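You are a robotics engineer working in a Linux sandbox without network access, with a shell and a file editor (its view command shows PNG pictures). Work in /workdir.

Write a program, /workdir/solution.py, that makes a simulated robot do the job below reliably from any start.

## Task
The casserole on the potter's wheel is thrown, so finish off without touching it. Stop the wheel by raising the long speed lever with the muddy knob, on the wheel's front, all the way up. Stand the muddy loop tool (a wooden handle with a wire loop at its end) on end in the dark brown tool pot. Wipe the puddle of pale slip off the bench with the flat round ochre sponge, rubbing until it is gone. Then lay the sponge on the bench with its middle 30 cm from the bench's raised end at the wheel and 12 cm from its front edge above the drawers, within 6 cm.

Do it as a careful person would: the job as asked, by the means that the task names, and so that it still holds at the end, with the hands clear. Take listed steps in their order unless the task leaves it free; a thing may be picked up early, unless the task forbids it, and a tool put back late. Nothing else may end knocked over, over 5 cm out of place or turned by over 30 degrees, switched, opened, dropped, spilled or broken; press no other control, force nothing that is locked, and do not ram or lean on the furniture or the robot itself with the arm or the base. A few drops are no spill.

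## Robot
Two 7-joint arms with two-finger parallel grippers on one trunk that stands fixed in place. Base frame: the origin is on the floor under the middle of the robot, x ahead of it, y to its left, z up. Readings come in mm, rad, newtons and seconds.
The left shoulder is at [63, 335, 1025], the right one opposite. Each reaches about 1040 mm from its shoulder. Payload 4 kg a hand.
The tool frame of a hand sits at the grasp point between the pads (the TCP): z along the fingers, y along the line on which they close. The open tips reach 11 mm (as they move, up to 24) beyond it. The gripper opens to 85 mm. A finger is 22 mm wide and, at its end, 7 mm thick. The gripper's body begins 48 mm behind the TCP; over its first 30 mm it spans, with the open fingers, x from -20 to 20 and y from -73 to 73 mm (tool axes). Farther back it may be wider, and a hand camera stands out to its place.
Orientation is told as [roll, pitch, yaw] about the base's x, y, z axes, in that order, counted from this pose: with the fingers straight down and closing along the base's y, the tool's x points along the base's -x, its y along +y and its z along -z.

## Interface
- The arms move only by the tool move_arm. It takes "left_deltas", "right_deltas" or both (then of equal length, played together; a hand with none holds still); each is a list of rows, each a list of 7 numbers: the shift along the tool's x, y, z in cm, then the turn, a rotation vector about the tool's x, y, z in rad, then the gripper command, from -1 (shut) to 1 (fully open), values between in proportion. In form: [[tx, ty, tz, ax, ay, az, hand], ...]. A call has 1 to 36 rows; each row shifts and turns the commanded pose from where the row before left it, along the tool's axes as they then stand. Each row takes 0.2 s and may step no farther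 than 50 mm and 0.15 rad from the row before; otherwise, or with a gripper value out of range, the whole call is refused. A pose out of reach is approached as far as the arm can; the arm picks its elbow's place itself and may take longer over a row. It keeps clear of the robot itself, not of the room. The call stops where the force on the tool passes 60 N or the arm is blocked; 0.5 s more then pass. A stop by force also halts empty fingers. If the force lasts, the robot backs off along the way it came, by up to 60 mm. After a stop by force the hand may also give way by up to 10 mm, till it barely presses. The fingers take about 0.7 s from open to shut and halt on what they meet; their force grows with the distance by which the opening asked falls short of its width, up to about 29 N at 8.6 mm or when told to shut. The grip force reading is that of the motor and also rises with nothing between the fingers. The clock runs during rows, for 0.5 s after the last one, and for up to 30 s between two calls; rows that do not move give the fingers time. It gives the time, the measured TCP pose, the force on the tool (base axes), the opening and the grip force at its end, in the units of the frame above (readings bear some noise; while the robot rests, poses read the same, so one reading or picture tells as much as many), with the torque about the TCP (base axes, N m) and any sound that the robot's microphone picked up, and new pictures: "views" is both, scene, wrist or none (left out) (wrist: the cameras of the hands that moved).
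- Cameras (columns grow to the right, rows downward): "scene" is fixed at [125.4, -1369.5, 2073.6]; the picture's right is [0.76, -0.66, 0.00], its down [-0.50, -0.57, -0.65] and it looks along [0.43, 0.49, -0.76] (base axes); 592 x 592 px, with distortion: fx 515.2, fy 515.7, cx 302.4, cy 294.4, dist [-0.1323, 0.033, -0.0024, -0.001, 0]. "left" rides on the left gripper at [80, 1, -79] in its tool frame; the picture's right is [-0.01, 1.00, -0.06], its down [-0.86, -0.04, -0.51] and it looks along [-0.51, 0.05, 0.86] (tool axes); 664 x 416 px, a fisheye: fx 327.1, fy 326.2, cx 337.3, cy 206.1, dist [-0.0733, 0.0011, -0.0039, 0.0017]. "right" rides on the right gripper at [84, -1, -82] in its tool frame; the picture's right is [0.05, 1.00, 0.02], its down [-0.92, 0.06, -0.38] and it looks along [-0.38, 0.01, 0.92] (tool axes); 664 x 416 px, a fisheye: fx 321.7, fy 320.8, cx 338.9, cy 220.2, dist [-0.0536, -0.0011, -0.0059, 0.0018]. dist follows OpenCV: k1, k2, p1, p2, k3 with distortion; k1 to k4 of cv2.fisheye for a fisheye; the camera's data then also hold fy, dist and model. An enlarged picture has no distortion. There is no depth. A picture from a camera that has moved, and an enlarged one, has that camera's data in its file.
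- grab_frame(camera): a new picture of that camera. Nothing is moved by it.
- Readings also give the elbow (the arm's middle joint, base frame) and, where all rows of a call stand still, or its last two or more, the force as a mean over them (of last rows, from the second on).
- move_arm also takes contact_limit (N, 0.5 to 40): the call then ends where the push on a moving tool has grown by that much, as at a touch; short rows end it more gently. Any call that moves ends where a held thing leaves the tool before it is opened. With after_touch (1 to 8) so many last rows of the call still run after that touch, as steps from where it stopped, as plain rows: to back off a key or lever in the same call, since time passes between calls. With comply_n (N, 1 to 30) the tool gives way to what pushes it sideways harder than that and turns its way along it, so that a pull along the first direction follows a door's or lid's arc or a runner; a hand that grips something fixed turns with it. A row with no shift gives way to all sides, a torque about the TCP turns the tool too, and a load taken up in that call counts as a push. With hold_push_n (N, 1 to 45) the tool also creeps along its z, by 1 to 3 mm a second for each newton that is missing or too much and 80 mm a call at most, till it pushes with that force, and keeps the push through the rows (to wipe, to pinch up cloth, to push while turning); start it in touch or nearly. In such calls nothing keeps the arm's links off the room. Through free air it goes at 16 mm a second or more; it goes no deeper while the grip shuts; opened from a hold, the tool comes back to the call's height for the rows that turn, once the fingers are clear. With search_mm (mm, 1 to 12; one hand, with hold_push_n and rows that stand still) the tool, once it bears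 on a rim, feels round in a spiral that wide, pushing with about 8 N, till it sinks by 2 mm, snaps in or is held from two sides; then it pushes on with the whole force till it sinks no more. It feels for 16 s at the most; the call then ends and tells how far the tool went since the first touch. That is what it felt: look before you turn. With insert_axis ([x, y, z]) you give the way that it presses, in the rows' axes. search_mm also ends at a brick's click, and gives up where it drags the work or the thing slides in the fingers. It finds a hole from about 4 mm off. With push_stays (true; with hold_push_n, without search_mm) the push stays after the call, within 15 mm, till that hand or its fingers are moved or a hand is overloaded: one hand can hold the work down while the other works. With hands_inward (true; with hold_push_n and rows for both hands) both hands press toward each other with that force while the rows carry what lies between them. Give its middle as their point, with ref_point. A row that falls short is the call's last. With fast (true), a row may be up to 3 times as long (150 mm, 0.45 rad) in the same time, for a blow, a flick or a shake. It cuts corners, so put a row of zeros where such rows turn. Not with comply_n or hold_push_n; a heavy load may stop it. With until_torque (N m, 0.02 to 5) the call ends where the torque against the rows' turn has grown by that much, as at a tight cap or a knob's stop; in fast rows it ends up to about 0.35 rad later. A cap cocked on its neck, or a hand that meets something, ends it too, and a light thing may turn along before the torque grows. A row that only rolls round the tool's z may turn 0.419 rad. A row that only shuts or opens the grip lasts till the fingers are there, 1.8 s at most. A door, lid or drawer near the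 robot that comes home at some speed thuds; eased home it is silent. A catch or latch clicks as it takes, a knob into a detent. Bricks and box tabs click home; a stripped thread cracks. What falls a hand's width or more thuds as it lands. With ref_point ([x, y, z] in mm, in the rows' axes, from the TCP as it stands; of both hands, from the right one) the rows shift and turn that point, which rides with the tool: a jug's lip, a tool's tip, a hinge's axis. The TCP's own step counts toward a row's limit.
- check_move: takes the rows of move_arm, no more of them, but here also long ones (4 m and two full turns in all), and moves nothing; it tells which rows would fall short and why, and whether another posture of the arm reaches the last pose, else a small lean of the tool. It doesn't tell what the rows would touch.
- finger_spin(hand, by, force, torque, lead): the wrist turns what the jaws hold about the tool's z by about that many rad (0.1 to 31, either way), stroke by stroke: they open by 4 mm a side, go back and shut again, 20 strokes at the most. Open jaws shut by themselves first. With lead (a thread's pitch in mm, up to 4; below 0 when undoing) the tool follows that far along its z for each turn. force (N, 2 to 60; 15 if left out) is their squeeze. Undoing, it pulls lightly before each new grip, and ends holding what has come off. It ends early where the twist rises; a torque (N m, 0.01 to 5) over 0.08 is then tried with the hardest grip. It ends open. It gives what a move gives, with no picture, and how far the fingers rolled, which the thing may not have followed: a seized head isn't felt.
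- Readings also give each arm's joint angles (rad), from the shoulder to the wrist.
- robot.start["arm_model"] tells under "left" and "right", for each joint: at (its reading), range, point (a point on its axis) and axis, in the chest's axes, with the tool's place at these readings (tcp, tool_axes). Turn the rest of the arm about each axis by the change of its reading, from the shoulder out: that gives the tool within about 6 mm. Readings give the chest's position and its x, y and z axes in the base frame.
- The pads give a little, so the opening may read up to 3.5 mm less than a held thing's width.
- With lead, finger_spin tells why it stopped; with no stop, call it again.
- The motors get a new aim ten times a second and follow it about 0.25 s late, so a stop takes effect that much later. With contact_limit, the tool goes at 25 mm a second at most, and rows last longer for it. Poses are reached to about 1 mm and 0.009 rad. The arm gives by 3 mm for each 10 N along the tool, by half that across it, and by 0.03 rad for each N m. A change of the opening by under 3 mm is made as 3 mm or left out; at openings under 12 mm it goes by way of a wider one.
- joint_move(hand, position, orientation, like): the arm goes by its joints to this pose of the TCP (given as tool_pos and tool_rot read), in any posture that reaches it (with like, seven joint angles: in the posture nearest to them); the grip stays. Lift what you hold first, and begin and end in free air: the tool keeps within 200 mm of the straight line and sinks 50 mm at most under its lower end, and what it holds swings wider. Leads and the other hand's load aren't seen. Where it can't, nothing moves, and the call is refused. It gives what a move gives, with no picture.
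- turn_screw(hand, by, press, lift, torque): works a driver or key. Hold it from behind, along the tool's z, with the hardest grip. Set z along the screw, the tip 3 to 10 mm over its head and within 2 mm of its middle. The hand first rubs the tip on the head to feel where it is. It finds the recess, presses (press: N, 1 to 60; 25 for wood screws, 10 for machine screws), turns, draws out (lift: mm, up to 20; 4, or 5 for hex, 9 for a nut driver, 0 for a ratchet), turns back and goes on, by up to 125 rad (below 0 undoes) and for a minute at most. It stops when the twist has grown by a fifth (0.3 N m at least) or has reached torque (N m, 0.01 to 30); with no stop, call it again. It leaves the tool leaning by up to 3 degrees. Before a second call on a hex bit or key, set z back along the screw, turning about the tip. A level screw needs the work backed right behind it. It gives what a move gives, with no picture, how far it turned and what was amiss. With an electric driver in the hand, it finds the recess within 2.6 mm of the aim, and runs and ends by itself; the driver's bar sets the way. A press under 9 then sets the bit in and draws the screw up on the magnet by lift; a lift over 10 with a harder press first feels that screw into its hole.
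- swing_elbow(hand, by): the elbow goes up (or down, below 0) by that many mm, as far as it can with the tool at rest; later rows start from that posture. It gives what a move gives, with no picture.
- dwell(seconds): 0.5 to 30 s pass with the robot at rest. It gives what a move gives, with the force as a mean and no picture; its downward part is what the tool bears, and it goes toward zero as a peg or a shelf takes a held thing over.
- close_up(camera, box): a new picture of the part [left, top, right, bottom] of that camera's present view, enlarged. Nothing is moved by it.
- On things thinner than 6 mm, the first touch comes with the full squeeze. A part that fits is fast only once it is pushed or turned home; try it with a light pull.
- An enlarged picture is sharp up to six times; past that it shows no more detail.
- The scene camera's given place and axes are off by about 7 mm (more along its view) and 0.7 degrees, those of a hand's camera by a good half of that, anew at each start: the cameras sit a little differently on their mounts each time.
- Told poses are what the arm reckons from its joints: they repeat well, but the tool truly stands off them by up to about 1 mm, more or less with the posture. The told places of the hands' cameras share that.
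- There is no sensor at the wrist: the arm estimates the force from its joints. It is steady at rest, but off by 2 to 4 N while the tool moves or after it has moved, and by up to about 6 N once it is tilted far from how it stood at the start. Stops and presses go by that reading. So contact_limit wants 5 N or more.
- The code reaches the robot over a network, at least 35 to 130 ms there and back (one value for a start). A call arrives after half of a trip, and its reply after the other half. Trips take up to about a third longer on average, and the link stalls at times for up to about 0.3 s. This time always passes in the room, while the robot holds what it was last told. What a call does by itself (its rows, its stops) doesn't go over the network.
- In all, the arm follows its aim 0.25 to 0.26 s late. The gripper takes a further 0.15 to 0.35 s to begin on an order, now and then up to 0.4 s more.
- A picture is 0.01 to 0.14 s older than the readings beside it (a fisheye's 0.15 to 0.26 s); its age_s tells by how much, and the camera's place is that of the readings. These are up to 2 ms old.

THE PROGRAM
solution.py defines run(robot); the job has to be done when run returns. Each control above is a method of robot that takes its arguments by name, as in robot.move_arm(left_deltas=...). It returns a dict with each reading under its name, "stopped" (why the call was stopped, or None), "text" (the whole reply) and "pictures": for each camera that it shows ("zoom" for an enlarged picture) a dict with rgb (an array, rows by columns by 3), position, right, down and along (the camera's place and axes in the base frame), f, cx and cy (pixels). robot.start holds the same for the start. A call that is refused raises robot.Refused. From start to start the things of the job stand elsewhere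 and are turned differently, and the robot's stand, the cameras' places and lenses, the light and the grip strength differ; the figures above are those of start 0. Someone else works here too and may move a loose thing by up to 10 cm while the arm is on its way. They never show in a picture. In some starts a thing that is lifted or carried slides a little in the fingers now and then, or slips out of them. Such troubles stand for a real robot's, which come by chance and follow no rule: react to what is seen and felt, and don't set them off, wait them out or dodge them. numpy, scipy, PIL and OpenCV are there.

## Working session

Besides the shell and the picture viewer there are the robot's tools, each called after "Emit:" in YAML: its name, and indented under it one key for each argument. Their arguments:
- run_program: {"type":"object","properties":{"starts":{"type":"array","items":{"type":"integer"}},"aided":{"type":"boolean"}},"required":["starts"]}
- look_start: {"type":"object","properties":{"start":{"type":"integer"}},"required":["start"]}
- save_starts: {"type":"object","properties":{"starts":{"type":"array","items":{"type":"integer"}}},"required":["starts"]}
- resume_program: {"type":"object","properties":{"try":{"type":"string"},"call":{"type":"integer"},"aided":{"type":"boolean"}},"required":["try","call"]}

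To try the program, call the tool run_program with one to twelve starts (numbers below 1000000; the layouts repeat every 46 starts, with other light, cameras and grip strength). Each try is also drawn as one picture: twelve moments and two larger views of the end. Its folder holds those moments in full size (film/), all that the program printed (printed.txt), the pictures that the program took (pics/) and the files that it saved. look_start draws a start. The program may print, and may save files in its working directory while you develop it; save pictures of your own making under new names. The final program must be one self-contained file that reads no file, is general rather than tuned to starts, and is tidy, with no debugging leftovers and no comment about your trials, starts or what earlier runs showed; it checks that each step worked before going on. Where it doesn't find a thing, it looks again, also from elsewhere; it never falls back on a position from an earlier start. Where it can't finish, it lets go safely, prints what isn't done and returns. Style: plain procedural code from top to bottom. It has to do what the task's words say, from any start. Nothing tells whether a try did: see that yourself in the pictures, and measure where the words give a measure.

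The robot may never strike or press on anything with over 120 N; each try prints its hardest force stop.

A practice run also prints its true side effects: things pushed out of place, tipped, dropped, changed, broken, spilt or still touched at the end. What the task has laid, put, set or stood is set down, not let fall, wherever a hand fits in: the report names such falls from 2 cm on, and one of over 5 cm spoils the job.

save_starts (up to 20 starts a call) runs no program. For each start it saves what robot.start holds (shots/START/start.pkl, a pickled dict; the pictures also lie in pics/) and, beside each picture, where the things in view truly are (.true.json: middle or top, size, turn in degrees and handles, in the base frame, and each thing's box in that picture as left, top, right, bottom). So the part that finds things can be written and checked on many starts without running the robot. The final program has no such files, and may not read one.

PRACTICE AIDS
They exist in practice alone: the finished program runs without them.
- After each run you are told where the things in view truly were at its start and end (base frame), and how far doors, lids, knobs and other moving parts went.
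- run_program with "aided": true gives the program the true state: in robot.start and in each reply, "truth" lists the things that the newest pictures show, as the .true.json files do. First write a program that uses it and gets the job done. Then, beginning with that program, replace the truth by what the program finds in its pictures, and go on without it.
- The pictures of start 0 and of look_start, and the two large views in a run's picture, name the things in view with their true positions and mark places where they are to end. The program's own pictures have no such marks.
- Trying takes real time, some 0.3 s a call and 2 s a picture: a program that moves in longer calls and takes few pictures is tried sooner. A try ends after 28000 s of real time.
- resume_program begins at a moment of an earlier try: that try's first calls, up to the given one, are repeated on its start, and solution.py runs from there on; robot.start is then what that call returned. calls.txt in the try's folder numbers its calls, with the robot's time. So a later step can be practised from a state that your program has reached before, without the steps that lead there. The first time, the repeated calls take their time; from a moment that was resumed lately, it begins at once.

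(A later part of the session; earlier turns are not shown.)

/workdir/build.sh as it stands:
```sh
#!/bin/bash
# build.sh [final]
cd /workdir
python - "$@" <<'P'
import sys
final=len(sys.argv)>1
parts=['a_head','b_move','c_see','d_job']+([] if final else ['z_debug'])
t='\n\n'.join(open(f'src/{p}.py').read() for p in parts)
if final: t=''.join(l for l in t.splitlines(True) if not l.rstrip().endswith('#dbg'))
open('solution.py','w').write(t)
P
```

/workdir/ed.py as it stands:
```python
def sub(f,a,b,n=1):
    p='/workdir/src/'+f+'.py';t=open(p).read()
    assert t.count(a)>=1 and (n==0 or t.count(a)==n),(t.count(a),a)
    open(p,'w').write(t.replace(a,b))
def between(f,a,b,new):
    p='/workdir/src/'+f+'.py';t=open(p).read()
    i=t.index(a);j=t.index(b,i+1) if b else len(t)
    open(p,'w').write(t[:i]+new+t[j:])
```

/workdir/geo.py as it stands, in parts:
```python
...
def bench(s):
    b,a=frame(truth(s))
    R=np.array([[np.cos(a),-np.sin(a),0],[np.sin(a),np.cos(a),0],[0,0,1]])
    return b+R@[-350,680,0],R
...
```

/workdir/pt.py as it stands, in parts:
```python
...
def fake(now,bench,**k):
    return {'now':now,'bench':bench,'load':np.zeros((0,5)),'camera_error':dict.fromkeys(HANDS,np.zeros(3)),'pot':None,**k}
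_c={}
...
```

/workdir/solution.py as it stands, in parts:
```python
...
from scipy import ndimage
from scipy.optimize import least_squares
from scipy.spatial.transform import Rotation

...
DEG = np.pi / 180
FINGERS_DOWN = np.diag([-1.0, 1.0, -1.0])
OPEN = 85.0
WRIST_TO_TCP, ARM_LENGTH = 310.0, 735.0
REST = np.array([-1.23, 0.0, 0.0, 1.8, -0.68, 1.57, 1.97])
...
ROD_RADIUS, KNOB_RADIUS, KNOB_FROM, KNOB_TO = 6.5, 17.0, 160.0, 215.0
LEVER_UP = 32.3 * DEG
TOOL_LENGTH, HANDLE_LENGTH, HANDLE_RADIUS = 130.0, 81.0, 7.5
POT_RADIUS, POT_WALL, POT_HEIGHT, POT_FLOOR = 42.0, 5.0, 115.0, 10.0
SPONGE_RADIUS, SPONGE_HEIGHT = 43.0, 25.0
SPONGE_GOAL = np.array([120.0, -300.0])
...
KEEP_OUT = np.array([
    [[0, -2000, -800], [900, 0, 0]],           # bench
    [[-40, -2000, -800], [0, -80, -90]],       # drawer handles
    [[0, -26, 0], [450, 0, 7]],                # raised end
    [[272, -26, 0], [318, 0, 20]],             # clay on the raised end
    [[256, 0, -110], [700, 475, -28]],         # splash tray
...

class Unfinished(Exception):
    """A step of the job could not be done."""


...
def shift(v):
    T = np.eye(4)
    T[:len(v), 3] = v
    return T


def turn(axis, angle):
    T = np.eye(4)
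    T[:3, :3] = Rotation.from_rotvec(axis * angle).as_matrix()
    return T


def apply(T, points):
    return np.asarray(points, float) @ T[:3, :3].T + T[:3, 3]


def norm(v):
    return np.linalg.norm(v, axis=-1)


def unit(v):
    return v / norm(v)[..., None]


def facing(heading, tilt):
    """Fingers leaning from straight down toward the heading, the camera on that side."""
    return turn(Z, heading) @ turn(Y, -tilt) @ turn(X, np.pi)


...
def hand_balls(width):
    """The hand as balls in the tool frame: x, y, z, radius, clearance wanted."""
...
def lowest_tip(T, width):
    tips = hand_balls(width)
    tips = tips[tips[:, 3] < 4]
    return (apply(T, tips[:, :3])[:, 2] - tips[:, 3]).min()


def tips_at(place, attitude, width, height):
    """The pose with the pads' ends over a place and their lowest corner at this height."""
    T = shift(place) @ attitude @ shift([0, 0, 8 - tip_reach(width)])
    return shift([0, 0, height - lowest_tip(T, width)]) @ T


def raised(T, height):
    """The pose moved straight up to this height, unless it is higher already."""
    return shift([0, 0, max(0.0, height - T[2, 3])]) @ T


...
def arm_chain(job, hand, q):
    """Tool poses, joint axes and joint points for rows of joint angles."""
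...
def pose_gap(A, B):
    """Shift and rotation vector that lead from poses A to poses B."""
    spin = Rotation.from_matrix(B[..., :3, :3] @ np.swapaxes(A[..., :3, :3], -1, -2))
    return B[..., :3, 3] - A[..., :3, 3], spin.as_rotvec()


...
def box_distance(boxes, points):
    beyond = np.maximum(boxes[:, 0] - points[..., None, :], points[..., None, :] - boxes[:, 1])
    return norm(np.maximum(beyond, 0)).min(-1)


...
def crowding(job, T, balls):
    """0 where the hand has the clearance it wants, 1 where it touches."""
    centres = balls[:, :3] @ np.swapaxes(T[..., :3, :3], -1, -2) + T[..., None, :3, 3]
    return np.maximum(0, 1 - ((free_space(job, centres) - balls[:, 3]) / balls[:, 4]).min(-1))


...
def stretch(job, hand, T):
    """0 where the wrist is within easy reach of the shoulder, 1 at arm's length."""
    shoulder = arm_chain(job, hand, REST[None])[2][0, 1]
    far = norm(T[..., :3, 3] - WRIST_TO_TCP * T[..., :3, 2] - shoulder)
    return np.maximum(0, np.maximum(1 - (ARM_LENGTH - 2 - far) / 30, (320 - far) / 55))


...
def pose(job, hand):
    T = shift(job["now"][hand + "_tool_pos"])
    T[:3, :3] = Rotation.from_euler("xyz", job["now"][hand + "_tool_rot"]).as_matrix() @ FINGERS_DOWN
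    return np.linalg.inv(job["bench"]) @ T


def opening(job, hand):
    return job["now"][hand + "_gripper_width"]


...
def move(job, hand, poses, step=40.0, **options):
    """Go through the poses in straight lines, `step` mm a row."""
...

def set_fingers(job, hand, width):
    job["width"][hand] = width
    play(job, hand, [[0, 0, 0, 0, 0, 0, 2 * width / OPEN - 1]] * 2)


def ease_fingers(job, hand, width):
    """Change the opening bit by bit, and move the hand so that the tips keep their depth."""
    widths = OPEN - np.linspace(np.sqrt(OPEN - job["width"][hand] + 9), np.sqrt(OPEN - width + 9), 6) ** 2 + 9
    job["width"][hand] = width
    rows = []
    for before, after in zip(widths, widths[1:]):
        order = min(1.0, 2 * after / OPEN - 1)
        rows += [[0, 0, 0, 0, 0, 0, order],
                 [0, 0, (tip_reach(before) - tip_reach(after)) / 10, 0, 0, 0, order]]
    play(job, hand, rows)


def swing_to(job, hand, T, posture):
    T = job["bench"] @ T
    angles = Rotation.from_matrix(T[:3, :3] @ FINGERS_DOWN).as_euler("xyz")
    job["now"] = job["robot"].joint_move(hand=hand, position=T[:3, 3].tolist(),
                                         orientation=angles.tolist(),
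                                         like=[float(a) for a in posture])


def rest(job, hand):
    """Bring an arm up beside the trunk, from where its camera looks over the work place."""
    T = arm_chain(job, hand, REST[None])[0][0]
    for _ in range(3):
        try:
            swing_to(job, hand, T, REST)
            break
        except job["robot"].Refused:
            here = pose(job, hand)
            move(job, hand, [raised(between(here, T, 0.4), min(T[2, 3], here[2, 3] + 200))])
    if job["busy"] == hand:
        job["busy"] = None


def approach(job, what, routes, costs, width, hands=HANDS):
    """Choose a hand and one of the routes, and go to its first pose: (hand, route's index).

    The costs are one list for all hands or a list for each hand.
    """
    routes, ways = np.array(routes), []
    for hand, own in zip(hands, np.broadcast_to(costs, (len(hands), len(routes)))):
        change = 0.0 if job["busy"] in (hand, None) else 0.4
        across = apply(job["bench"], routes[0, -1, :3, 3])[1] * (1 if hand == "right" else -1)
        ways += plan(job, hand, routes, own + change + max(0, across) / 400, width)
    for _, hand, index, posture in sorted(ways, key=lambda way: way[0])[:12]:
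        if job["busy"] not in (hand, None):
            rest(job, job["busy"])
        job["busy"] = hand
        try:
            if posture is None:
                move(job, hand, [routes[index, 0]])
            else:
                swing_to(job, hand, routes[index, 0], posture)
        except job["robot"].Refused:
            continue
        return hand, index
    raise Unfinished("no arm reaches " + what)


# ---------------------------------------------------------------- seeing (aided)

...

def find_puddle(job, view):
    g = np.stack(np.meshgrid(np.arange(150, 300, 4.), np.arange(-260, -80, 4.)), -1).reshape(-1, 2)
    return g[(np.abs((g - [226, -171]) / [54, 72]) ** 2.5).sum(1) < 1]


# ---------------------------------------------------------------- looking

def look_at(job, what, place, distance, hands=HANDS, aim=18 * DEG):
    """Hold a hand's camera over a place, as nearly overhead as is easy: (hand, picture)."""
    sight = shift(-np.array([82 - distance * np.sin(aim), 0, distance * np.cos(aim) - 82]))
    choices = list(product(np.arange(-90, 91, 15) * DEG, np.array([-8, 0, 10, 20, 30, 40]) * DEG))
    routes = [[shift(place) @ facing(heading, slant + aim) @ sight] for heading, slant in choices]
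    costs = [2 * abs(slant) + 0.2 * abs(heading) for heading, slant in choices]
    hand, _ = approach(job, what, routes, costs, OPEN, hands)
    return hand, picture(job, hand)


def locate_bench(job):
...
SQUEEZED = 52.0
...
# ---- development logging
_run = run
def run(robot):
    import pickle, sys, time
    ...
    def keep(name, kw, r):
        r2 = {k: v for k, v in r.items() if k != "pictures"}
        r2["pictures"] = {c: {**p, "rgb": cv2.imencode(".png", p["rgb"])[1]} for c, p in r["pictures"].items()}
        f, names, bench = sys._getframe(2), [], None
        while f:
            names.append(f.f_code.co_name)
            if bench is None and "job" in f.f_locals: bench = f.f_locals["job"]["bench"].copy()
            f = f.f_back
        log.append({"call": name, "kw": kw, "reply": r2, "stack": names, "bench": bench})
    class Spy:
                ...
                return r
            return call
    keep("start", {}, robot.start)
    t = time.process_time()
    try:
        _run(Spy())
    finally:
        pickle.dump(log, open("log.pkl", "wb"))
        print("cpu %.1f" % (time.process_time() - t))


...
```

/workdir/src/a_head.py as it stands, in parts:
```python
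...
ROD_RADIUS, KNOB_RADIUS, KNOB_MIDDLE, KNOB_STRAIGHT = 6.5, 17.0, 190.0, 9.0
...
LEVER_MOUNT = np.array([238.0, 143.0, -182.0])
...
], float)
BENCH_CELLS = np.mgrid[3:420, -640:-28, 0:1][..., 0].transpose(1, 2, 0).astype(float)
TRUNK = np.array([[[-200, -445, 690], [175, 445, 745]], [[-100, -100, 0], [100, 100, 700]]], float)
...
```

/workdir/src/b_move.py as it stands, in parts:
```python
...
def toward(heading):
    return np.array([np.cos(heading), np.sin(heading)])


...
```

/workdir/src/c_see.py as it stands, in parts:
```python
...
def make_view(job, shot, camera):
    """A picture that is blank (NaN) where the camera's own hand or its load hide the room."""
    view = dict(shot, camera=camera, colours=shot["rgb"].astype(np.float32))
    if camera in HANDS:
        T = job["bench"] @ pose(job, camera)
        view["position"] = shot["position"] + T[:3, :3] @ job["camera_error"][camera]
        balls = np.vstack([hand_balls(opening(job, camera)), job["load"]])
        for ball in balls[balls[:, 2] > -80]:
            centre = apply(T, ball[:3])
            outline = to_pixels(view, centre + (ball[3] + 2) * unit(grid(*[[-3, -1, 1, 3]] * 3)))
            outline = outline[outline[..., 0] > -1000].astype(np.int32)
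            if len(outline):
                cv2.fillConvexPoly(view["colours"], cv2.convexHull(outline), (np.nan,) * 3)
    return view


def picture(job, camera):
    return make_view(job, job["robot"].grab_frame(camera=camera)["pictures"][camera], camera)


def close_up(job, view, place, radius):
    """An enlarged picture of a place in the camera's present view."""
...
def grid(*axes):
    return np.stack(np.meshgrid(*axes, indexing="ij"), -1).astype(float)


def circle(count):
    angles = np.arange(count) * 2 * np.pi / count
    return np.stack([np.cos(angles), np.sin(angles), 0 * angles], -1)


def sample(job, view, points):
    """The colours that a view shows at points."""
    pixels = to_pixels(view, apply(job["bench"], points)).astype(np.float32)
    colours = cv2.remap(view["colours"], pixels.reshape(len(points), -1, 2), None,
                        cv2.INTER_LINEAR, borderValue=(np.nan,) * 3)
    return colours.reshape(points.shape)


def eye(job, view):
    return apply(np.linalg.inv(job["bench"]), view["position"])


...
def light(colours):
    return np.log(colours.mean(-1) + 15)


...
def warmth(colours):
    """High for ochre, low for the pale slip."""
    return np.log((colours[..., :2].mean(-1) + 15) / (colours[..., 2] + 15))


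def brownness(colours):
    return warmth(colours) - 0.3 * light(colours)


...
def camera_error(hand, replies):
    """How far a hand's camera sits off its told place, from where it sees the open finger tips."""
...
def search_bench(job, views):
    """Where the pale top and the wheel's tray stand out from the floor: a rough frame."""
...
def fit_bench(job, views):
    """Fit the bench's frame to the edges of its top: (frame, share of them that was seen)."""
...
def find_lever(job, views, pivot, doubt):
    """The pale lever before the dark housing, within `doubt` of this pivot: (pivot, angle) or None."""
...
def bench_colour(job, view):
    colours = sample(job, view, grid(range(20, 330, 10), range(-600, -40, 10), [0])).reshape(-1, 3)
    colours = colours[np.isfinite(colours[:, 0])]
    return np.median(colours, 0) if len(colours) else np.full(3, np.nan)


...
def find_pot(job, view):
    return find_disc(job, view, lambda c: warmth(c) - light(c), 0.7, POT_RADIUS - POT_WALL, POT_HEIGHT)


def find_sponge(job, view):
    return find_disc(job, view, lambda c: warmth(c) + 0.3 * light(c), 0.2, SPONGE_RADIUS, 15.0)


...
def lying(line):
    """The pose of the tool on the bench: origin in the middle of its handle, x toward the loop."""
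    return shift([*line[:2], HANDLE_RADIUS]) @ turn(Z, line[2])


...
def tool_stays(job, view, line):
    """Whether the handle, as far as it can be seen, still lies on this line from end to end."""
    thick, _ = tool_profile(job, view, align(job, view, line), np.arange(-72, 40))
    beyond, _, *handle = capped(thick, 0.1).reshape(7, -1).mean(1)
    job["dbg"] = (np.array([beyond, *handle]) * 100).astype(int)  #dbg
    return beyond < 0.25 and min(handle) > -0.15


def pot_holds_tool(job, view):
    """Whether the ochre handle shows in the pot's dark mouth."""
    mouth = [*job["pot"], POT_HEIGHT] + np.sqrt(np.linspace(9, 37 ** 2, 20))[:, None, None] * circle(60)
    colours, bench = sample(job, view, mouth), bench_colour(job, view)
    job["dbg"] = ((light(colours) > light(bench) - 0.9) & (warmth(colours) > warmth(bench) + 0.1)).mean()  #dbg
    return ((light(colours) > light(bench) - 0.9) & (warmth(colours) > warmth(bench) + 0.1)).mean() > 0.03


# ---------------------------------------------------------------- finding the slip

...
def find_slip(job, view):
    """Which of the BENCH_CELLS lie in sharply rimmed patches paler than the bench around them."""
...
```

```bash
cd /workdir && cp src/d_job.py my/d_job_old.py && python - <<'E'
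from ed import *
between('a_head','class Unfinished',None,'''class Mishap(Exception):
    """An attempt at a step went wrong."""
''')
sub('a_head','OPEN = 85.0\n','''OPEN, AROUND_TOOL, SQUEEZED, NEARLY_SHUT = 85.0, 42.0, 47.0, 14.0
CAMERA = np.array([82.0, 0.0, -82.0])
NO_LOAD = np.zeros((0, 5))
ATTEMPTS = 8
''')
sub('b_move','raise Unfinished','raise Mishap')
sub('b_move','''def set_fingers(''','''def go(job, hand, poses, step=40.0):
    """A move that is to meet nothing and lose nothing."""
    stopped = move(job, hand, poses, step)
    if stopped or not arrived(job, hand, poses[-1]):
        raise Mishap(stopped or "the arm fell short")


def arrived(job, hand, T):
    way, spin = pose_gap(pose(job, hand), T)
    return norm(way) < 8 and norm(spin) < 0.06


def set_fingers(''')
between('b_move','    widths = OPEN - np.linspace','    job["width"][hand] = width\n    rows','''    widths = 110 - np.geomspace(110 - job["width"][hand], 110 - width, 6)
''')
between('b_move','''            if posture is None:
                move(job''',None,'''            if posture is None:
                move(job, hand, [routes[index, 0]])
            else:
                swing_to(job, hand, routes[index, 0], posture)
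        except job["robot"].Refused:
            continue
        if job["now"]["stopped"] or not arrived(job, hand, routes[index, 0]):
            raise Mishap(job["now"]["stopped"] or "the arm fell short of " + what)
        return hand, index
    raise Mishap("no arm reaches " + what)
''')
sub('b_move','''def approach(job, what, routes, costs, width, hands=HANDS):''','''def approach(job, what, routes, costs, width):''')
sub('b_move','''    The costs are one list for all hands or a list for each hand.
''','''    The costs are one list for both hands or a list for each. With every failed attempt they are
    stirred a little more, so that another way gets its turn.
''')
sub('b_move','''    for hand, own in zip(hands, np.broadcast_to(costs, (len(hands), len(routes)))):
''','''    stir = np.random.default_rng(job["attempt"]).random((len(HANDS), len(routes)))
    for hand, own in zip(HANDS, costs + 0.25 * max(0, job["attempt"] - 1) * stir):
        if len(job["load"]) and hand != job["busy"]:
            continue
''')
sub('b_move','''    T = arm_chain(job, hand, REST[None])[0][0]
    for _ in range(3):''','''    T = arm_chain(job, hand, REST[None])[0][0]
    if job["busy"] == hand:
        job["busy"] = None
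        move(job, hand, [raised(pose(job, hand), 220)])
    for _ in range(3):''')
sub('b_move','''    if job["busy"] == hand:
        job["busy"] = None


''','''

''')
sub('c_see','''def picture(job, camera):
''','''def picture(job, camera):
    """A new view, taken once the arm has settled: pictures are older than their readings."""
    job["now"] = job["robot"].dwell(seconds=0.5)
''')
sub('c_see','''        balls = np.vstack([hand_balls(opening(job, camera)), job["load"]])''','''        load = job["load"] if camera == job["busy"] else NO_LOAD
        balls = np.vstack([hand_balls(opening(job, camera)), load])''')
between('c_see','    job["dbg"] = ((light(colours) > light','# ---------------------------------------------------------------- finding the slip','''    ochre = (light(colours) > light(bench) - 0.9) & (warmth(colours) > warmth(bench) + 0.1)
    print("  ochre in pot %.3f" % ochre.mean())  #dbg
    return ochre.mean() > 0.015


''')
open('src/c_see.py','a').write('''

def find_puddle(job, view):
    """The places (x, y) under the largest patch of slip, or None if that is no puddle."""
    labels, _ = ndimage.label(find_slip(job, view) & (box_distance(KEEP_OUT, BENCH_CELLS + Z) > 0))
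    sizes = np.bincount(labels[labels > 0], minlength=1)
    return BENCH_CELLS[labels == np.argmax(sizes), :2] if sizes.max() > 4000 else None


def find_bare_spot(job, view):
    """A place near the front edge where nothing lies on the bench."""
    spots = grid([60, 90], range(-400, -99, 20), [0]).reshape(-1, 3)
    around = np.vstack([radius * circle(60) for radius in range(5, 56, 5)])
    brown = brownness(sample(job, view, spots[:, None] + around))
    brown = np.nan_to_num(brown - brownness(bench_colour(job, view)), nan=0.5)
    return spots[np.argmin((np.abs(brown) ** 3).mean(1)), :2]
''')
E
cat > src/d_job.py <<'E'
# ---------------------------------------------------------------- looking

def look_at(job, what, place, distance, slant=0.0):
    """Point a hand's camera at a place, about `slant` off the vertical, and take a picture.

    A hand that holds something looks past it to one side.
    """
    aims = [[-0.2, 0.66, 0.72], [-0.2, -0.66, 0.72]] if len(job["load"]) else [[-0.28, 0, 0.96]]
    routes, costs = [], []
    for heading, tilt, aim in product(np.arange(-120, 121, 15) * DEG, np.arange(6, 60, 10) * DEG, aims):
        T = shift(place) @ facing(heading, tilt) @ shift(-CAMERA - distance * np.array(aim))
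        sight = unit(apply(T, CAMERA) - place)
        cost = 2 * abs(np.arccos(min(1.0, sight[2])) - slant) + 0.2 * abs(heading)
        if job["pot"] is not None and place[2] < POT_HEIGHT:
            passing = place[:2] + np.outer([50, 100, 150], sight[:2] / sight[2])
            cost += max(0, 3 - norm(passing - job["pot"]).min() / 50)
        routes.append([T])
        costs.append(cost)
    hand, _ = approach(job, what, routes, costs, SQUEEZED if len(job["load"]) else OPEN)
    return picture(job, hand)


def seek(job, what, find, height, distance, views):
    """Find a thing from right above it: (finding, view).

    The search begins where these views show it and goes on from all over the bench.
    """
    def middle(found):
        return np.append(np.atleast_2d(found).mean(0)[:2], height)

    hints = (find(job, view) for view in views)
    looks = [(middle(hint), 0.0) for hint in hints if hint is not None][:1]
    looks += [(np.array([x, y, height]), slant * DEG) for x, y, slant in SWEEP]
    for place, slant in looks:
        for far in (distance + 60 * (slant > 0), distance):
            view = look_at(job, what, place, far, slant)
            found = find(job, view)
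            print("  seek", what, place, view["camera"], None if found is None else middle(found), job.get("dbg"))  #dbg
            if found is None:
                break
            if norm(middle(found) - place) < 60:
                return found, view
            place = middle(found)
    raise Mishap(what + " was not found")


def locate_bench(job):
    """Find the bench's frame from both hands' cameras, high beside the trunk."""
    start = job["robot"].start
    for hand in HANDS:
        rest(job, hand)
        if job["attempt"]:
            nod = np.append(toward(2.4 * job["attempt"]), 0)
            move(job, hand, [pose(job, hand) @ turn(nod, 20 * DEG)])
    for hand in HANDS:
        shot = picture(job, hand)
        job["survey"].append((hand, dict(job["now"], pictures={hand: shot["shot"]})))
        job["camera_error"][hand] = camera_error(hand, [start, job["survey"][-1][1]])
    views = survey(job)
    rough = search_bench(job, views + [make_view(job, start["pictures"]["scene"], "scene")])
    frame, seen = fit_bench(dict(job, bench=rough), views)
    print("bench", seen, tb(job, frame))  #dbg
    if seen < 0.85:
        raise Mishap("the bench was not found")
    job["bench"] = frame
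    if job["attempt"]:
        for hand in HANDS:
            rest(job, hand)


def survey(job):
    """The hands' views of the whole work place, the latest first."""
    return [make_view(dict(job, now=reply, load=NO_LOAD), reply["pictures"][hand], hand)
            for hand, reply in job["survey"][::-1]]


def feel_bench(job):
    """Touch the bench till two touches agree on its height, and fit its frame anew."""
    view = look_at(job, "the bench", np.array([190, -270, 0]), 400)
    sightings = [pot for pot in (find_pot(job, v) for v in [view] + survey(job)) if pot is not None]
    job["pot"] = sightings[0] if sightings else None
    choices = list(product(np.arange(-90, 91, 15) * DEG, np.array([0, 10, 20, 30]) * DEG))
    spot = find_bare_spot(job, view)
    lows = [tips_at(spot, facing(*choice), AROUND_TOOL, 20) for choice in choices]
    hand, index = approach(job, "the bench", [[raised(T, 170), T] for T in lows],
                           [3 * tilt for _, tilt in choices], AROUND_TOOL)
    job["width"][hand] = AROUND_TOOL
    go(job, hand, [lows[index]], 25)
    heights = [np.inf]
    for _ in range(5):
        touched = move(job, hand, [shift(-42 * Z) @ lows[index]], 1.5, contact_limit=7)
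        heights.append(lowest_tip(pose(job, hand), opening(job, hand)))
        print("  touch", spot, touched, heights[-1], job["now"][hand + "_contact_force"])  #dbg
        go(job, hand, [shift(6 * Z) @ pose(job, hand)])
        if touched and abs(heights[-1] - heights[-2]) < 1:
            break
    else:
        raise Mishap("the bench was not felt")
    job["width"][hand] = OPEN
    go(job, hand, [raised(lows[index], 170)])
    job["bench"] = job["bench"] @ shift(min(heights[-2:]) * Z)
    job["bench"], _ = fit_bench(job, [view] + survey(job))
    job["overview"] = view
    print("bench felt", _, tb(job, job["bench"]))  #dbg


# ---------------------------------------------------------------- holding and letting go

def take(job, hand, frame, balls):
    """Note what the hand now holds (balls in the thing's frame) and where it took it."""
    held = np.linalg.inv(pose(job, hand)) @ frame
    job["load"] = np.array([[*apply(held, ball[:3]), *ball[3:]] for ball in balls])
    job["taken_at"] = pose(job, hand)
    return held


def set_down(job, poses, costs):
    """Lay what the busy hand holds on the bench, with the hand at one of these poses."""
    width = OPEN if job["width"][job["busy"]] == SQUEEZED else AROUND_TOOL
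    routes = [[shift(45 * Z) @ T, T] for T in poses]
    hand, index = approach(job, "a place on the bench", routes, costs, width)
    go(job, hand, [shift(6 * Z) @ poses[index]], 15)
    move(job, hand, [poses[index]], 3, contact_limit=10)
    let_go(job, hand, width)


def let_go(job, hand, width):
    """Open the fingers on the bench, slip them off backward and lift them."""
    ease_fingers(job, hand, width)
    job["load"] = NO_LOAD
    T = pose(job, hand)
    back = unit(np.cross(T[:3, 1], Z))
    move(job, hand, [shift(15 * back + 3 * Z) @ T, shift(20 * back + 32 * Z) @ T], 6)
    move(job, hand, [raised(pose(job, hand), 170)])
    job["width"][hand] = OPEN


def back_off(job):
    """After a mishap, put back what is still held and bring the hand into the clear."""
    hand = job["busy"]
    if hand is None:
        return
    if len(job["load"]) and still_held(job, hand):
        move(job, hand, [raised(pose(job, hand), 60 if job["pot_filled"] else 290)], 20)
        try:
            set_down(job, [job["taken_at"]], [0.0])
        except Mishap:
            if still_held(job, hand):
                move(job, hand, [raised(job["taken_at"], pose(job, hand)[2, 3])])
                move(job, hand, [job["taken_at"]], 5, contact_limit=10)
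            let_go(job, hand, OPEN)
        return
    job["load"] = NO_LOAD
    T = pose(job, hand) @ shift(-50 * Z)
    if T[2, 3] < 200:
        move(job, hand, [T, raised(T, 200)], 25)
    set_fingers(job, hand, OPEN)


def still_held(job, hand):
    job["now"] = job["robot"].dwell(seconds=0.5)
    print("  held?", opening(job, hand), job["now"][hand + "_gripper_force"])  #dbg
    if job["width"][hand] == SQUEEZED:
        return job["now"][hand + "_gripper_force"] > 1.2
    return opening(job, hand) > 4


# ---------------------------------------------------------------- the lever

def under_knob(pivot, angle, dip, skew, below=0.0, back=0.0):
    """The pose with the sides of the nearly shut fingers under the knob."""
    knob = shift(pivot) @ turn(X, angle) @ shift(KNOB_MIDDLE * Y)
    fingers = facing(0, np.pi / 2 - dip) @ turn(X, skew)
    return knob @ fingers @ shift([-KNOB_RADIUS - 11 - below, 0, -2 - back])


def raise_lever(job):
    """Lift the speed lever by its knob till its stop is felt, and see that it stays there."""
    lever = None if job["attempt"] else find_lever(job, survey(job), LEVER_MOUNT, 15)
    if lever is None:
        views = [look_at(job, "the lever", LEVER_MOUNT + 130 * Y, 480, slant * DEG) for slant in (20, 40)]
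        lever = find_lever(job, views, LEVER_MOUNT, 20)
    if lever is None:
        raise Mishap("the lever was not found")
    pivot, angle = lever
    choices = list(product(np.array([15, 25, 35, 45]) * DEG, np.arange(-50, 51, 10) * DEG))
    routes = [[shift([-40, 0, 130]) @ under_knob(pivot, angle, dip + 15 * DEG, skew, 0, 110),
               under_knob(pivot, angle, dip, skew, 12, 65),
               under_knob(pivot, angle, dip, skew, 12),
               under_knob(pivot, LEVER_UP + 4 * DEG, dip, skew),
               under_knob(pivot, LEVER_UP, dip, skew, 12, 65)] for dip, skew in choices]
    costs = [2 * abs(dip - 22 * DEG) + skew ** 2 for dip, skew in choices]
    hand, index = approach(job, "the lever", routes, costs, NEARLY_SHUT)
    way, (clear, ready, _, _, aside) = choices[index], routes[index]
    views = [picture(job, hand)]
    job["width"][hand] = NEARLY_SHUT
    go(job, hand, [ready])
    lever = find_lever(job, views + [picture(job, hand)], pivot, 12)
    if lever is None:
        raise Mishap("the lever was not seen from near by")
    pivot, angle = lever
    print("lever", hand, np.array(way) / DEG, pivot, angle / DEG, tl(job, pivot))  #dbg
    go(job, hand, [under_knob(pivot, angle, *way, 12)], 15)
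    arc = np.linspace(angle, max(angle, LEVER_UP - 6 * DEG), 4)
    move(job, hand, [under_knob(pivot, a, *way, 2) for a in arc], 7)
    stop = move(job, hand, [under_knob(pivot, LEVER_UP + more * DEG, *way) for more in (0, 7)], 3,
                contact_limit=min(40, 13 + 8 * job["attempt"]))
    print("  push", stop, job["now"][hand + "_contact_force"])  #dbg
    go(job, hand, [under_knob(pivot, LEVER_UP, *way, 12), aside], 15)
    lever = find_lever(job, [picture(job, hand)], pivot, 0)
    print("  lever after", None if lever is None else lever[1] / DEG, tl(job, pivot))  #dbg
    job["width"][hand] = OPEN
    go(job, hand, [clear])
    if not stop or lever is None or lever[1] < LEVER_UP - 2.5 * DEG:
        raise Mishap("the lever is not at its upper stop")


# ---------------------------------------------------------------- the loop tool

def tool_grip(along, heading, tilt, cant):
    """A grip on the lying handle: the hand's pose in the frame of the loop tool."""
    attitude = turn(X, cant) @ facing(heading, tilt)
    return shift(-HANDLE_RADIUS * Z) @ tips_at([along, 0], attitude, 2 * HANDLE_RADIUS, 1.0)


def in_pot(job, grip):
    """The hand's poses that stand the tool on its loop in the pot, and their costs."""
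    poses, costs = [], []
    for heading, lean, gap in product(np.arange(-180, 180, 15) * DEG, np.array([0, 7, 14]) * DEG, (0, 5, 10)):
        foot = shift([*job["pot"], POT_FLOOR + gap]) @ turn(Z, heading) @ shift(45 * lean * X)
        poses.append(foot @ turn(Y, np.pi / 2 - lean) @ shift((HANDLE_LENGTH / 2 - TOOL_LENGTH) * X) @ grip)
        costs.append(0.15 * gap + abs(lean - 7 * DEG))
    return np.array(poses), np.array(costs)


def pick_tool(job, line):
    """Take the tool by the end of its handle: (hand, grip).

    If no hand gets at that end, the tool is first laid in the open.
    """
    ends = list(product(np.arange(-8, 33, 8) * DEG, np.array([0, -6, 6, -12, 12]) * DEG))
    grips = [tool_grip(17 + 14 * lean - HANDLE_LENGTH / 2, np.pi, -lean, cant) for lean, cant in ends]
    costs = []
    for grip, (lean, cant) in zip(grips, ends):
        poses, own = in_pot(job, grip)
        rough = [np.maximum(stretch(job, hand, poses), crowding(job, poses, hand_balls(NEARLY_SHUT)))
                 for hand in HANDS]
        costs.append(2 * abs(lean - 24 * DEG) + 6 * abs(cant) + (own + 8 * np.array(rough) ** 3).min(1))
    others = list(product((-20, 20), (0, np.pi), np.arange(-40, 41, 20) * DEG, np.array([-20, 0, 20]) * DEG))
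    grips += [tool_grip(*other) for other in others]
    costs += [[7 + abs(tilt) + 3 * abs(cant)] * 2 for _, _, tilt, cant in others]
    routes = [[raised(lying(line) @ grip, 130), lying(line) @ grip] for grip in grips]
    hand, index = approach(job, "the loop tool", routes, np.transpose(costs), AROUND_TOOL)
    print("tool grip", hand, index, np.array((ends + others)[index]) / DEG)  #dbg
    job["width"][hand] = AROUND_TOOL
    for height, step in ((55, 25), (22, 10), (0, 6)):
        go(job, hand, [shift(height * Z) @ routes[index][1]], step)
        if not tool_stays(job, picture(job, hand), line):
            print("  stays not", job["dbg"], tt(job, line))  #dbg
            raise Mishap("the loop tool has moved")
        print("  stays", job["dbg"], tt(job, line))  #dbg
    set_fingers(job, hand, 0)
    print("  width", opening(job, hand), job["now"][hand + "_contact_force"])  #dbg
    if abs(opening(job, hand) - 2 * HANDLE_RADIUS) > 5:
        let_go(job, hand, AROUND_TOOL)
        raise Mishap("the fingers missed the handle")
    take(job, hand, lying(line), [[s, 0, 0, 10, 12] for s in (20, 50, 80)])
    go(job, hand, [shift(25 * Z) @ routes[index][1]], 10)
    go(job, hand, [raised(routes[index][1], 170)], 25)
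    if index >= len(ends):
        lines = grid([100], range(-400, -139, 65), line[2] + np.arange(-90, 91, 30) * DEG).reshape(-1, 3)
        set_down(job, [lying(new) @ grips[index] for new in lines], -norm(lines[:, :2] - job["pot"]) / 200)
        raise Mishap("no hand gets at the end of the loop tool")
    return hand, grips[index]


def pot_stays(job):
    """False if the scene camera sees the pot elsewhere than when it last saw it."""
    scene = make_view(job, job["robot"].start["pictures"]["scene"], "scene")
    seen, before = find_pot(job, close_up(job, scene, [*job["pot"], POT_HEIGHT], 190)), job["pot_in_scene"]
    print("  scene pot", seen, job["dbg"])  #dbg
    if seen is not None:
        job["pot_in_scene"] = seen
    return seen is None or before is None or norm(seen - before) < 12


def lower_into_pot(job, hand, grip):
    """Turn the tool upright, stand it on the pot's floor and let go."""
    poses, costs = in_pot(job, grip)
    routes = [[shift(150 * Z) @ T, T] for T in poses]
    _, index = approach(job, "the pot", routes, costs, NEARLY_SHUT)
    print("in pot", index, costs[index], th(job, hand, grip))  #dbg
    for height in (35, 0):
        if not pot_stays(job):
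            raise Mishap("the pot has moved")
        if not still_held(job, hand):
            raise Mishap("the loop tool slipped out")
        touched = move(job, hand, [shift(height * Z) @ poses[index]], 5, contact_limit=8)
        gap = pose(job, hand)[2, 3] - poses[index][2, 3]
        print("  lowered", gap, touched, job["now"][hand + "_contact_force"], th(job, hand, grip))  #dbg
        if touched and gap > 40:
            raise Mishap("the loop tool did not go into the pot")
    set_fingers(job, hand, 30)
    job["load"] = NO_LOAD
    T = pose(job, hand) @ shift(-45 * Z)
    move(job, hand, [T], 10)
    job["width"][hand] = OPEN
    move(job, hand, [shift(90 * Z) @ T])


def look_into_pot(job, views):
    """Find the pot, and note whether the tool stands in it."""
    job["pot_filled"] = True
    job["pot"], view = seek(job, "the pot", find_pot, POT_HEIGHT, 250, views)
    job["pot_filled"] = pot_holds_tool(job, view)
    print("pot", job["pot"], job["pot_filled"], tp(job, "brown tool pot", job["pot"]))  #dbg
    return view


def stand_tool(job):
    view = look_into_pot(job, [job["overview"]] + survey(job))
    if job["pot_filled"]:
        return
    job["pot_in_scene"] = None
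    pot_stays(job)
    line, _ = seek(job, "the loop tool", find_tool, 0, 300, [])
    print("tool", line, tt(job, line))  #dbg
    if not pot_stays(job):
        raise Mishap("the pot has moved")
    lower_into_pot(job, *pick_tool(job, line))
    look_into_pot(job, [view])
    if not job["pot_filled"]:
        raise Mishap("the loop tool is not in the pot")


# ---------------------------------------------------------------- the sponge

def sponge_grip(place, heading, tilt, width, height, back=0.0):
    """The sponge is as wide as the open fingers, so they take it behind its middle."""
    return tips_at(place - (20 + back) * toward(heading), facing(heading, tilt), width, height)


def sponge_fits(job, places):
    """Whether the sponge on the bench at these places is clear of the pot and the other things."""
    others = box_distance(KEEP_OUT[1:], np.pad(places, ((0, 0), (0, 1))))
    return np.minimum(others, norm(places - job["pot"]) - POT_RADIUS - 8) > SPONGE_RADIUS + 4


def strokes(job, hand, slip, heading, tilt):
    """Strokes to and fro over the slip, as far as they are free: (poses, share left out)."""
    T = sponge_grip(np.zeros(2), heading, tilt - 6 * DEG, SQUEEZED, 1.5)
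    middle, half = (slip[:, 0].max() + slip[:, 0].min()) / 2, max(18, np.ptp(slip[:, 0]) / 2 - 7)
    poses, missed = [], np.ones(len(slip), bool)
    for x in np.linspace(middle + half, middle - half, int(2 * half / 23) + 2):
        across = slip[np.abs(slip[:, 0] - x) < 30, 1]
        if len(across) == 0:
            continue
        places = grid([x], np.linspace(across.max() + 5, across.min() - 5, 25))[0]
        lane = np.array([shift(place) @ T for place in places])
        free = (sponge_fits(job, places) & (stretch(job, hand, lane) < 0.8)
                & (crowding(job, lane, hand_balls(SQUEEZED)) < 0.5))
        runs, count = ndimage.label(free)
        if count:
            free = runs == np.argmax(np.bincount(runs[free]))
            poses += list(lane[free][[-1, 0] if len(poses) % 4 else [0, -1]])
            missed &= norm(slip[:, None] - places[free]).min(1) > 22
    return poses or [shift(slip.mean(0)) @ T] * 2, missed.mean()


def pick_sponge(job, place, slip):
    """Take the sponge in a way that lets it get at the slip: (hand, tilt)."""
    tilts = np.arange(12, 55, 6) * DEG
    toil = {(hand, tilt): min(strokes(job, hand, slip[::3], heading, tilt)[1] for heading in HEADINGS[::3])
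            for hand in HANDS for tilt in tilts}
    choices = list(product(HEADINGS, tilts))
    routes = [[raised(sponge_grip(place, *choice, OPEN, 32, 14), 130), sponge_grip(place, *choice, OPEN, 4, 12),
               sponge_grip(place, *choice, OPEN, 4)] for choice in choices]
    costs = [[2 * tilt + 20 * toil[hand, tilt] for _, tilt in choices] for hand in HANDS]
    hand, index = approach(job, "the sponge", routes, costs, OPEN)
    way = choices[index]
    go(job, hand, [sponge_grip(place, *way, OPEN, 32, 14)], 20)
    seen = find_sponge(job, picture(job, hand))
    print("sponge grip", hand, np.array(way) / DEG, toil[hand, way[1]], seen, job["dbg"], tp(job, "muddy round sponge", place))  #dbg
    if seen is not None and norm(seen - place) > 10:
        raise Mishap("the sponge has moved")
    place = place if seen is None else seen
    go(job, hand, [sponge_grip(place, *way, OPEN, *at) for at in ((32, 14), (4, 12), (4, 0))], 7)
    ease_fingers(job, hand, SQUEEZED)
    if not still_held(job, hand):
        let_go(job, hand, OPEN)
        raise Mishap("the fingers missed the sponge")
    middles = np.vstack([(SPONGE_RADIUS - 12) * circle(12), 14 * circle(4)])
    take(job, hand, shift([*place, SPONGE_HEIGHT / 2]), [[*middle, 14, 5] for middle in middles])
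    go(job, hand, [shift(30 * Z) @ pose(job, hand)], 10)
    return hand, way[1]


def rub(job, hand, slip, tilt):
    """Rub over the slip lane by lane, and back again."""
    paths, missed = zip(*[strokes(job, hand, slip, heading, tilt) for heading in HEADINGS])
    routes = [[shift(35 * Z) @ path[0], *path[:2], *path[-2:]] for path in paths]
    _, index = approach(job, "the puddle", routes, 30 * np.array(missed), SQUEEZED)
    path = paths[index]
    print("rub", HEADINGS[index] / DEG, missed[index], len(path), ts(job, hand))  #dbg
    go(job, hand, path[:1], 10)
    go(job, hand, path[1:] + path[-2::-1], 18)
    print("  rubbed", job["now"][hand + "_contact_force"], ts(job, hand))  #dbg
    go(job, hand, routes[index][:1], 15)
    if not still_held(job, hand):
        raise Mishap("the sponge slipped out")


def slip_left(job):
    """Look at where the puddle was, till all of that is seen: the places still under slip."""
    cells = BENCH_CELLS[::4, ::4]
    away = KDTree(job["puddle"]).query(cells[..., :2])[0]
    unseen, slip = away < 4, np.zeros(away.shape, bool)
    for slant in (0, 35 * DEG, 55 * DEG):
        middle = cells[unseen].mean(0)
        view = look_at(job, "the wiped place", middle, 240 if len(job["load"]) else 300, slant)
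        view = close_up(job, view, middle, 120)
        slip |= find_slip(job, view)[::4, ::4] & (away < 25)
        colours = sample(job, view, cells)
        unseen &= np.isnan(colours[..., 0]) | ndimage.binary_opening(colours[..., 2] > 250, iterations=3)
        print("  slip left", 16 * slip.sum(), "unseen", 16 * unseen.sum(), cells[slip][::max(1, slip.sum() // 4), :2].tolist())  #dbg
        if unseen.sum() < 10:
            break
    return cells[slip, :2]


def lay_sponge(job, tilt):
    """Lay the sponge as near its place as the pot allows."""
    places = SPONGE_GOAL + np.vstack([[[0, 0, 0]], 16 * circle(8), 32 * circle(12)])[:, :2]
    choices = list(product(places[sponge_fits(job, places)], HEADINGS))
    if not choices:
        raise Mishap("the sponge's place is not free")
    set_down(job, [sponge_grip(place, heading, tilt, SQUEEZED, 3) for place, heading in choices],
             [norm(place - SPONGE_GOAL) / 12 for place, _ in choices])


def wipe_and_lay(job):
    """Rub till no slip is seen, lay the sponge at its place, and look at both once more."""
    if job["puddle"] is None:
        puddle, job["overview"] = seek(job, "the puddle", find_puddle, 0, 330, [job["overview"]] + survey(job))
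        job["puddle"] = job["slip"] = puddle[::17]
    place, _ = seek(job, "the sponge", find_sponge, 0, 280, [job["overview"]] + survey(job))
    hand, tilt = pick_sponge(job, place, job["puddle"])
    for _ in range(5):
        if len(job["slip"]) == 0:
            break
        rub(job, hand, job["slip"], tilt)
        job["slip"] = slip_left(job)
    lay_sponge(job, tilt)
    job["overview"] = look_at(job, "the sponge", np.append(SPONGE_GOAL, 0), 300)
    place = find_sponge(job, job["overview"])
    print("laid", place, job["dbg"], tp(job, "muddy round sponge", SPONGE_GOAL))  #dbg
    if place is None or norm(place - SPONGE_GOAL) > 50:
        raise Mishap("the sponge is not at its place")
    job["slip"] = slip_left(job)
    if len(job["slip"]) > 6:
        raise Mishap("some slip is left")


# ---------------------------------------------------------------- the job

def run(robot):
    job = {"robot": robot, "now": robot.start, "attempt": 0, "bench": np.eye(4),
           "busy": None, "width": dict.fromkeys(HANDS, OPEN), "load": NO_LOAD,
           "camera_error": dict.fromkeys(HANDS, np.zeros(3)),
           "survey": [(hand, robot.start) for hand in HANDS],
           "pot": None, "pot_filled": False, "puddle": None}
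    steps = [(locate_bench, None), (raise_lever, "stop the wheel"), (feel_bench, None),
             (stand_tool, "stand the loop tool in the pot"),
             (wipe_and_lay, "wipe up the slip and lay the sponge at its place")]
    while steps and job["attempt"] < ATTEMPTS:
        try:
            steps[0][0](job)
            steps, job["attempt"] = steps[1:], 0
        except Mishap as mishap:
            print("The attempt failed:", mishap)
            back_off(job)
            job["attempt"] += 1
    if job["busy"]:
        rest(job, job["busy"])
    print("Not done: " + "; ".join(words for _, words in steps if words) if steps else "Done.")
E
python - <<'E'
from ed import *
sub('c_see','view = dict(shot, camera=camera, colours','view = dict(shot, shot=shot, camera=camera, colours')
sub('a_head','from scipy.optimize import least_squares\n','from scipy.spatial import KDTree\n')
sub('a_head','ATTEMPTS = 8\n','ATTEMPTS = 8\nHEADINGS = np.arange(-120, 121, 10) * DEG\n')
sub('a_head','BENCH_CELLS =','SWEEP = [(130, -280, 0), (250, -160, 30), (220, -420, 10), (90, -130, 10), (110, -300, 35), (120, -520, 10)]\nBENCH_CELLS =')
sub('z_debug','_run = run\n','''_T = {}
def _local(job, p): return apply(np.linalg.inv(job["bench"]), p)
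def _aided(f):
    def g(*a):
        try: return f(*a)
        except KeyError: return ""
    return g
@_aided
def tb(job, frame):
    b = np.array(_T["pottery bench"]["top"]); d = np.array(_T["wheel speed lever"]["pivot"]) - b
    D = np.linalg.inv(shift(b) @ turn(Z, np.arctan2(d[1], d[0]) - np.arctan2(823, -112.5)) @ shift([-350, 680, 0])) @ frame
    return "ERR %s" % np.array([*D[:3, 3], np.arctan2(D[1, 0], D[0, 0]) / DEG])
@_aided
def tl(job, pivot): return "ERR %s now %s" % (pivot - _local(job, _T["wheel speed lever"]["pivot"]), _T["wheel speed lever"]["now"])
@_aided
def tp(job, name, p): return "ERR %s" % (p - _local(job, _T[name]["centre"])[:2])
@_aided
def tt(job, line):
    t = _T["muddy loop tool"]
    return "ERR %s %.1f" % (apply(np.linalg.inv(lying(line)), _local(job, t["centre"])) - 24.5 * X, (t["yaw"] - (np.arctan2(job["bench"][1, 0], job["bench"][0, 0]) + line[2]) / DEG + 180) % 360 - 180)
@_aided
def th(job, hand, grip):
    t = _T["muddy loop tool"]
    return "HELD %s tilt %s" % (apply(grip @ np.linalg.inv(pose(job, hand)), _local(job, t["centre"])) - 24.5 * X, t["tilt"])
@_aided
def ts(job, hand):
    t = _T["muddy round sponge"]
    return "SPG %s tilt %s f %s" % (apply(np.linalg.inv(pose(job, hand)), _local(job, t["centre"])), t["tilt"], job["now"][hand + "_gripper_force"])
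_run = run
''')
sub('z_debug','''        r2 = {k''','''        _T.update({t["name"]: t for t in r.get("truth", [])})
        r2 = {k''')
sub('z_debug','''bench = f.f_locals["job"]["bench"].copy()''','''bench = f.f_locals["job"]["bench"].copy(); jb = {k: (v.copy() if hasattr(v, "copy") else v) for k, v in f.f_locals["job"].items() if k in ("load", "busy", "pot", "camera_error")}''')
sub('z_debug','f, names, bench = sys._getframe(2), [], None','f, names, bench, jb = sys._getframe(2), [], None, {}')
sub('z_debug','"bench": bench})','"bench": bench, "job": jb})')
sub('z_debug','''        print("cpu %.1f" % (time.process_time() - t))''','''        print("cpu %.1f calls %d sim %s" % (time.process_time() - t, len(log), [e["reply"]["time_s"] for e in log if "time_s" in e["reply"]][-1]))''')
E
sed -i "s/'pot':None,\*\*k/'pot':None,'busy':None,**k/" pt.py; ./build.sh && python -c "import solution" && python -m pyflakes solution.py 2>&1 | head; cat runs/008_start1/out.txt | head -30
```

```text
python3.13: No module named pyflakes
lever left 35.0 -50.0
[-1.7, 3.3, -6.9]
   #11 t=24.7 move_arm stopped in row 13 (left hand): the force on the tool changed by as much as was asked; the commanded pose now lies on the row's line, as far along as the tool got
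stopped in row 13 (left hand): the force on the tool changed by as much as was asked; the commanded pose now lies on the row's line, as far along as the tool got [-2.3, 6.3, -3.3]
lever now 0.0
   #22 t=46.0 move_arm stopped in row 13 (right hand): the force on the tool changed by as much as was asked; the commanded pose now lies on the row's line, as far along as the tool got
touch stopped in row 13 (right hand): the force on the tool changed by as much as was asked; the commanded pose now lies on the row's line, as far along as the tool got 0.08445799661730291 0.2999999999999998 (np.float64(1.5707963267948966), np.float64(0.0))
tool left [24.  0.]
tool at [  45.8 -274.7] 0.26435647176490396
tool at [  45.8 -274.7] 0.26435647176490396
tool width 15.2 [0.0, -0.6, 0.7] 1.598741773779139
None
  held centre [65.6  0.1  0.1] 1 [867.0, 884.0] 15.2
pot 119.99999999999999 7.0 0 None
  held centre [66.  -0.   0.3] 84 [884.0, 1016.0] 15.2
None [-0.4, 1.5, -0.1]
  held centre [65.7  0.5  0.7] 84 [833.0, 966.0] 15.2
None [1.1, 1.9, 0.1]
  held centre [65.4 -0.   0.3] 84 [773.0, 906.0] 15.2
None [0.9, -0.2, -0.3]
  held centre [65.3  0.3  0.1] 84 [713.0, 846.0] 15.2
{'name': 'muddy loop tool', 'centre': [447.0, -476.0, 775.0], 'size': [132.0, 23.0, 16.0], 'yaw': 130.0, 'tilt': 76, 'foot_top_z': [708.0, 842.0]} {'name': 'brown tool pot', 'centre': [436.0, -464.0, 763.0], 'size': [96.0, 96.0, 115.0], 'yaw': 16.0, 'tilt': 0, 'foot_top_z': [706.0, 821.0]}
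sponge right 119.99999999999999 0.0
None
None
  sponge [328. -81.   9.] in hand [ 0.7 -4.6 24.3] z [np.float64(4.0), np.float64(3.0), np.float64(3.0), np.float64(4.0)] 23.0 37.2 5.0 [-3.1, -1.6, 22.6] tips 10.4
7.7 [-3.0, -2.6, 17.2]
   #56 t=118.9 move_arm stopped in row 3 (right hand): the held thing left the tool; the commanded pose is now the measured one
stopped in row 3 (right hand): the held thing left the tool; the commanded pose is now the measured one
  sponge [328. -81.  11.] in hand [ 0.9  0.3 57.6] z [np.float64(4.0), np.float64(4.0), np.float64(4.0), np.float64(4.0)] 25.0 51.3 0.0 [1.0, 0.7, -1.9] tips 48.0
```

Emit:
run_program:
  starts: [17,30]
  aided: true

```text
start 17: the program ran to its end; ended at 408 s after 245 calls; force stops 0; side effects: loop tool on the floor; picture: runs/011_start17/film.png
truly, at the start (base frame, mm): wheel speed lever middle [811.0, -325.0, 534.0], turned to 20.0 degrees (shut 0.0, open 30.0); muddy loop tool middle [300.0, -576.0, 714.0], turned -73.0 degrees; brown tool pot middle [385.0, -694.0, 764.0], turned 48.0 degrees; muddy round sponge middle [678.0, -567.0, 718.0]; pottery bench top [281.0, -1015.0, 706.0], turned -134.0 degrees; middle-sized clay ball middle [553.0, -762.0, 737.0]; wet clay dab middle [703.0, -493.0, 719.0]
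truly, at the end (base frame, mm): wheel speed lever middle [807.0, -329.0, 547.0], turned to 0.0 degrees (shut 0.0, open 30.0); muddy loop tool middle [300.0, -586.0, -1.0], turned 39.0 degrees; brown tool pot middle [385.0, -694.0, 764.0], turned 48.0 degrees; muddy round sponge middle [678.0, -567.0, 718.0]; pottery bench top [281.0, -1015.0, 706.0], turned -134.0 degrees
truly, parts that move: wheel speed lever turns from 0 (shut) to 30 (open) degrees: 20 at the start, -0 to 20 on the way, 0 at the end; wheel head turns from 0 (shut) to 360 (open) degrees: 33367.2 at the start, 33367.2 to 40123.9 on the way, 40123.9 at the end; wheel power switch turns from 0 (shut) to 24 (open) degrees: 24 at the start, 24 to 24 on the way, 24 at the end; wheel reverse switch turns from 0 (shut) to 24 (open) degrees: -0 at the start, -0 to -0 on the way, -0 at the end; calliper leg turns from 0 (shut) to 70 (open) degrees: 0 at the start, 0 to 0 on the way, 0 at the end; top bench drawer slides from 0 (shut) to 360 (open) mm: 0 at the start, 0 to 0 on the way, 0 at the end; banding wheel top turns from 0 (shut) to 360 (open) degrees: -0 at the start, -0 to -0 on the way, -0 at the end; middle bench drawer slides from 0 (shut) to 360 (open) mm: 0 at the start, 0 to 0 on the way, 0 at the end
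The attempt failed: the pot has moved
The attempt failed: stopped in row 5 (right hand): the held thing left the tool; the commanded pose is now the measured one
The attempt failed: the loop tool was not found
The attempt failed: the loop tool was not found
The attempt failed: the loop tool was not found
The attempt failed: the loop tool was not found
The attempt failed: the loop tool was not found
The attempt failed: the loop tool was not found
Not done: stand the loop tool in the pot; wipe up the slip and lay the sponge at its place

start 30: the program ran to its end; ended at 226 s after 124 calls; force stops 0; side effects: none; picture: runs/011_start30/film.png
truly, at the start (base frame, mm): wheel speed lever middle [749.0, 131.0, 535.0], turned to 20.0 degrees (shut 0.0, open 30.0); muddy loop tool middle [581.0, -341.0, 715.0], turned 121.0 degrees; brown tool pot middle [728.0, -372.0, 765.0], turned 78.0 degrees; muddy round sponge middle [805.0, -139.0, 719.0]; pottery bench top [796.0, -737.0, 707.0], turned -93.0 degrees
truly, at the end (base frame, mm): wheel speed lever middle [749.0, 126.0, 548.0], turned to 0.0 degrees (shut 0.0, open 30.0); muddy loop tool middle [733.0, -386.0, 775.0], turned 111.0 degrees; brown tool pot middle [728.0, -372.0, 765.0], turned 78.0 degrees; muddy round sponge middle [587.0, -345.0, 719.0]; pottery bench top [796.0, -737.0, 707.0], turned -93.0 degrees
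truly, parts that move: wheel speed lever turns from 0 (shut) to 30 (open) degrees: 20 at the start, -0 to 20 on the way, 0 at the end; wheel head turns from 0 (shut) to 360 (open) degrees: 26782.9 at the start, 26782.9 to 33367.8 on the way, 33367.8 at the end; wheel power switch turns from 0 (shut) to 24 (open) degrees: 24 at the start, 24 to 24 on the way, 24 at the end; wheel reverse switch turns from 0 (shut) to 24 (open) degrees: -0 at the start, -0 to -0 on the way, -0 at the end; calliper leg turns from 0 (shut) to 70 (open) degrees: 0 at the start, 0 to 0 on the way, 0 at the end; top bench drawer slides from 0 (shut) to 360 (open) mm: 0 at the start, 0 to 0 on the way, 0 at the end; middle bench drawer slides from 0 (shut) to 360 (open) mm: 0 at the start, 0 to 0 on the way, 0 at the end; banding wheel top turns from 0 (shut) to 360 (open) degrees: -0 at the start, -0 to -0 on the way, -0 at the end
Done.
```

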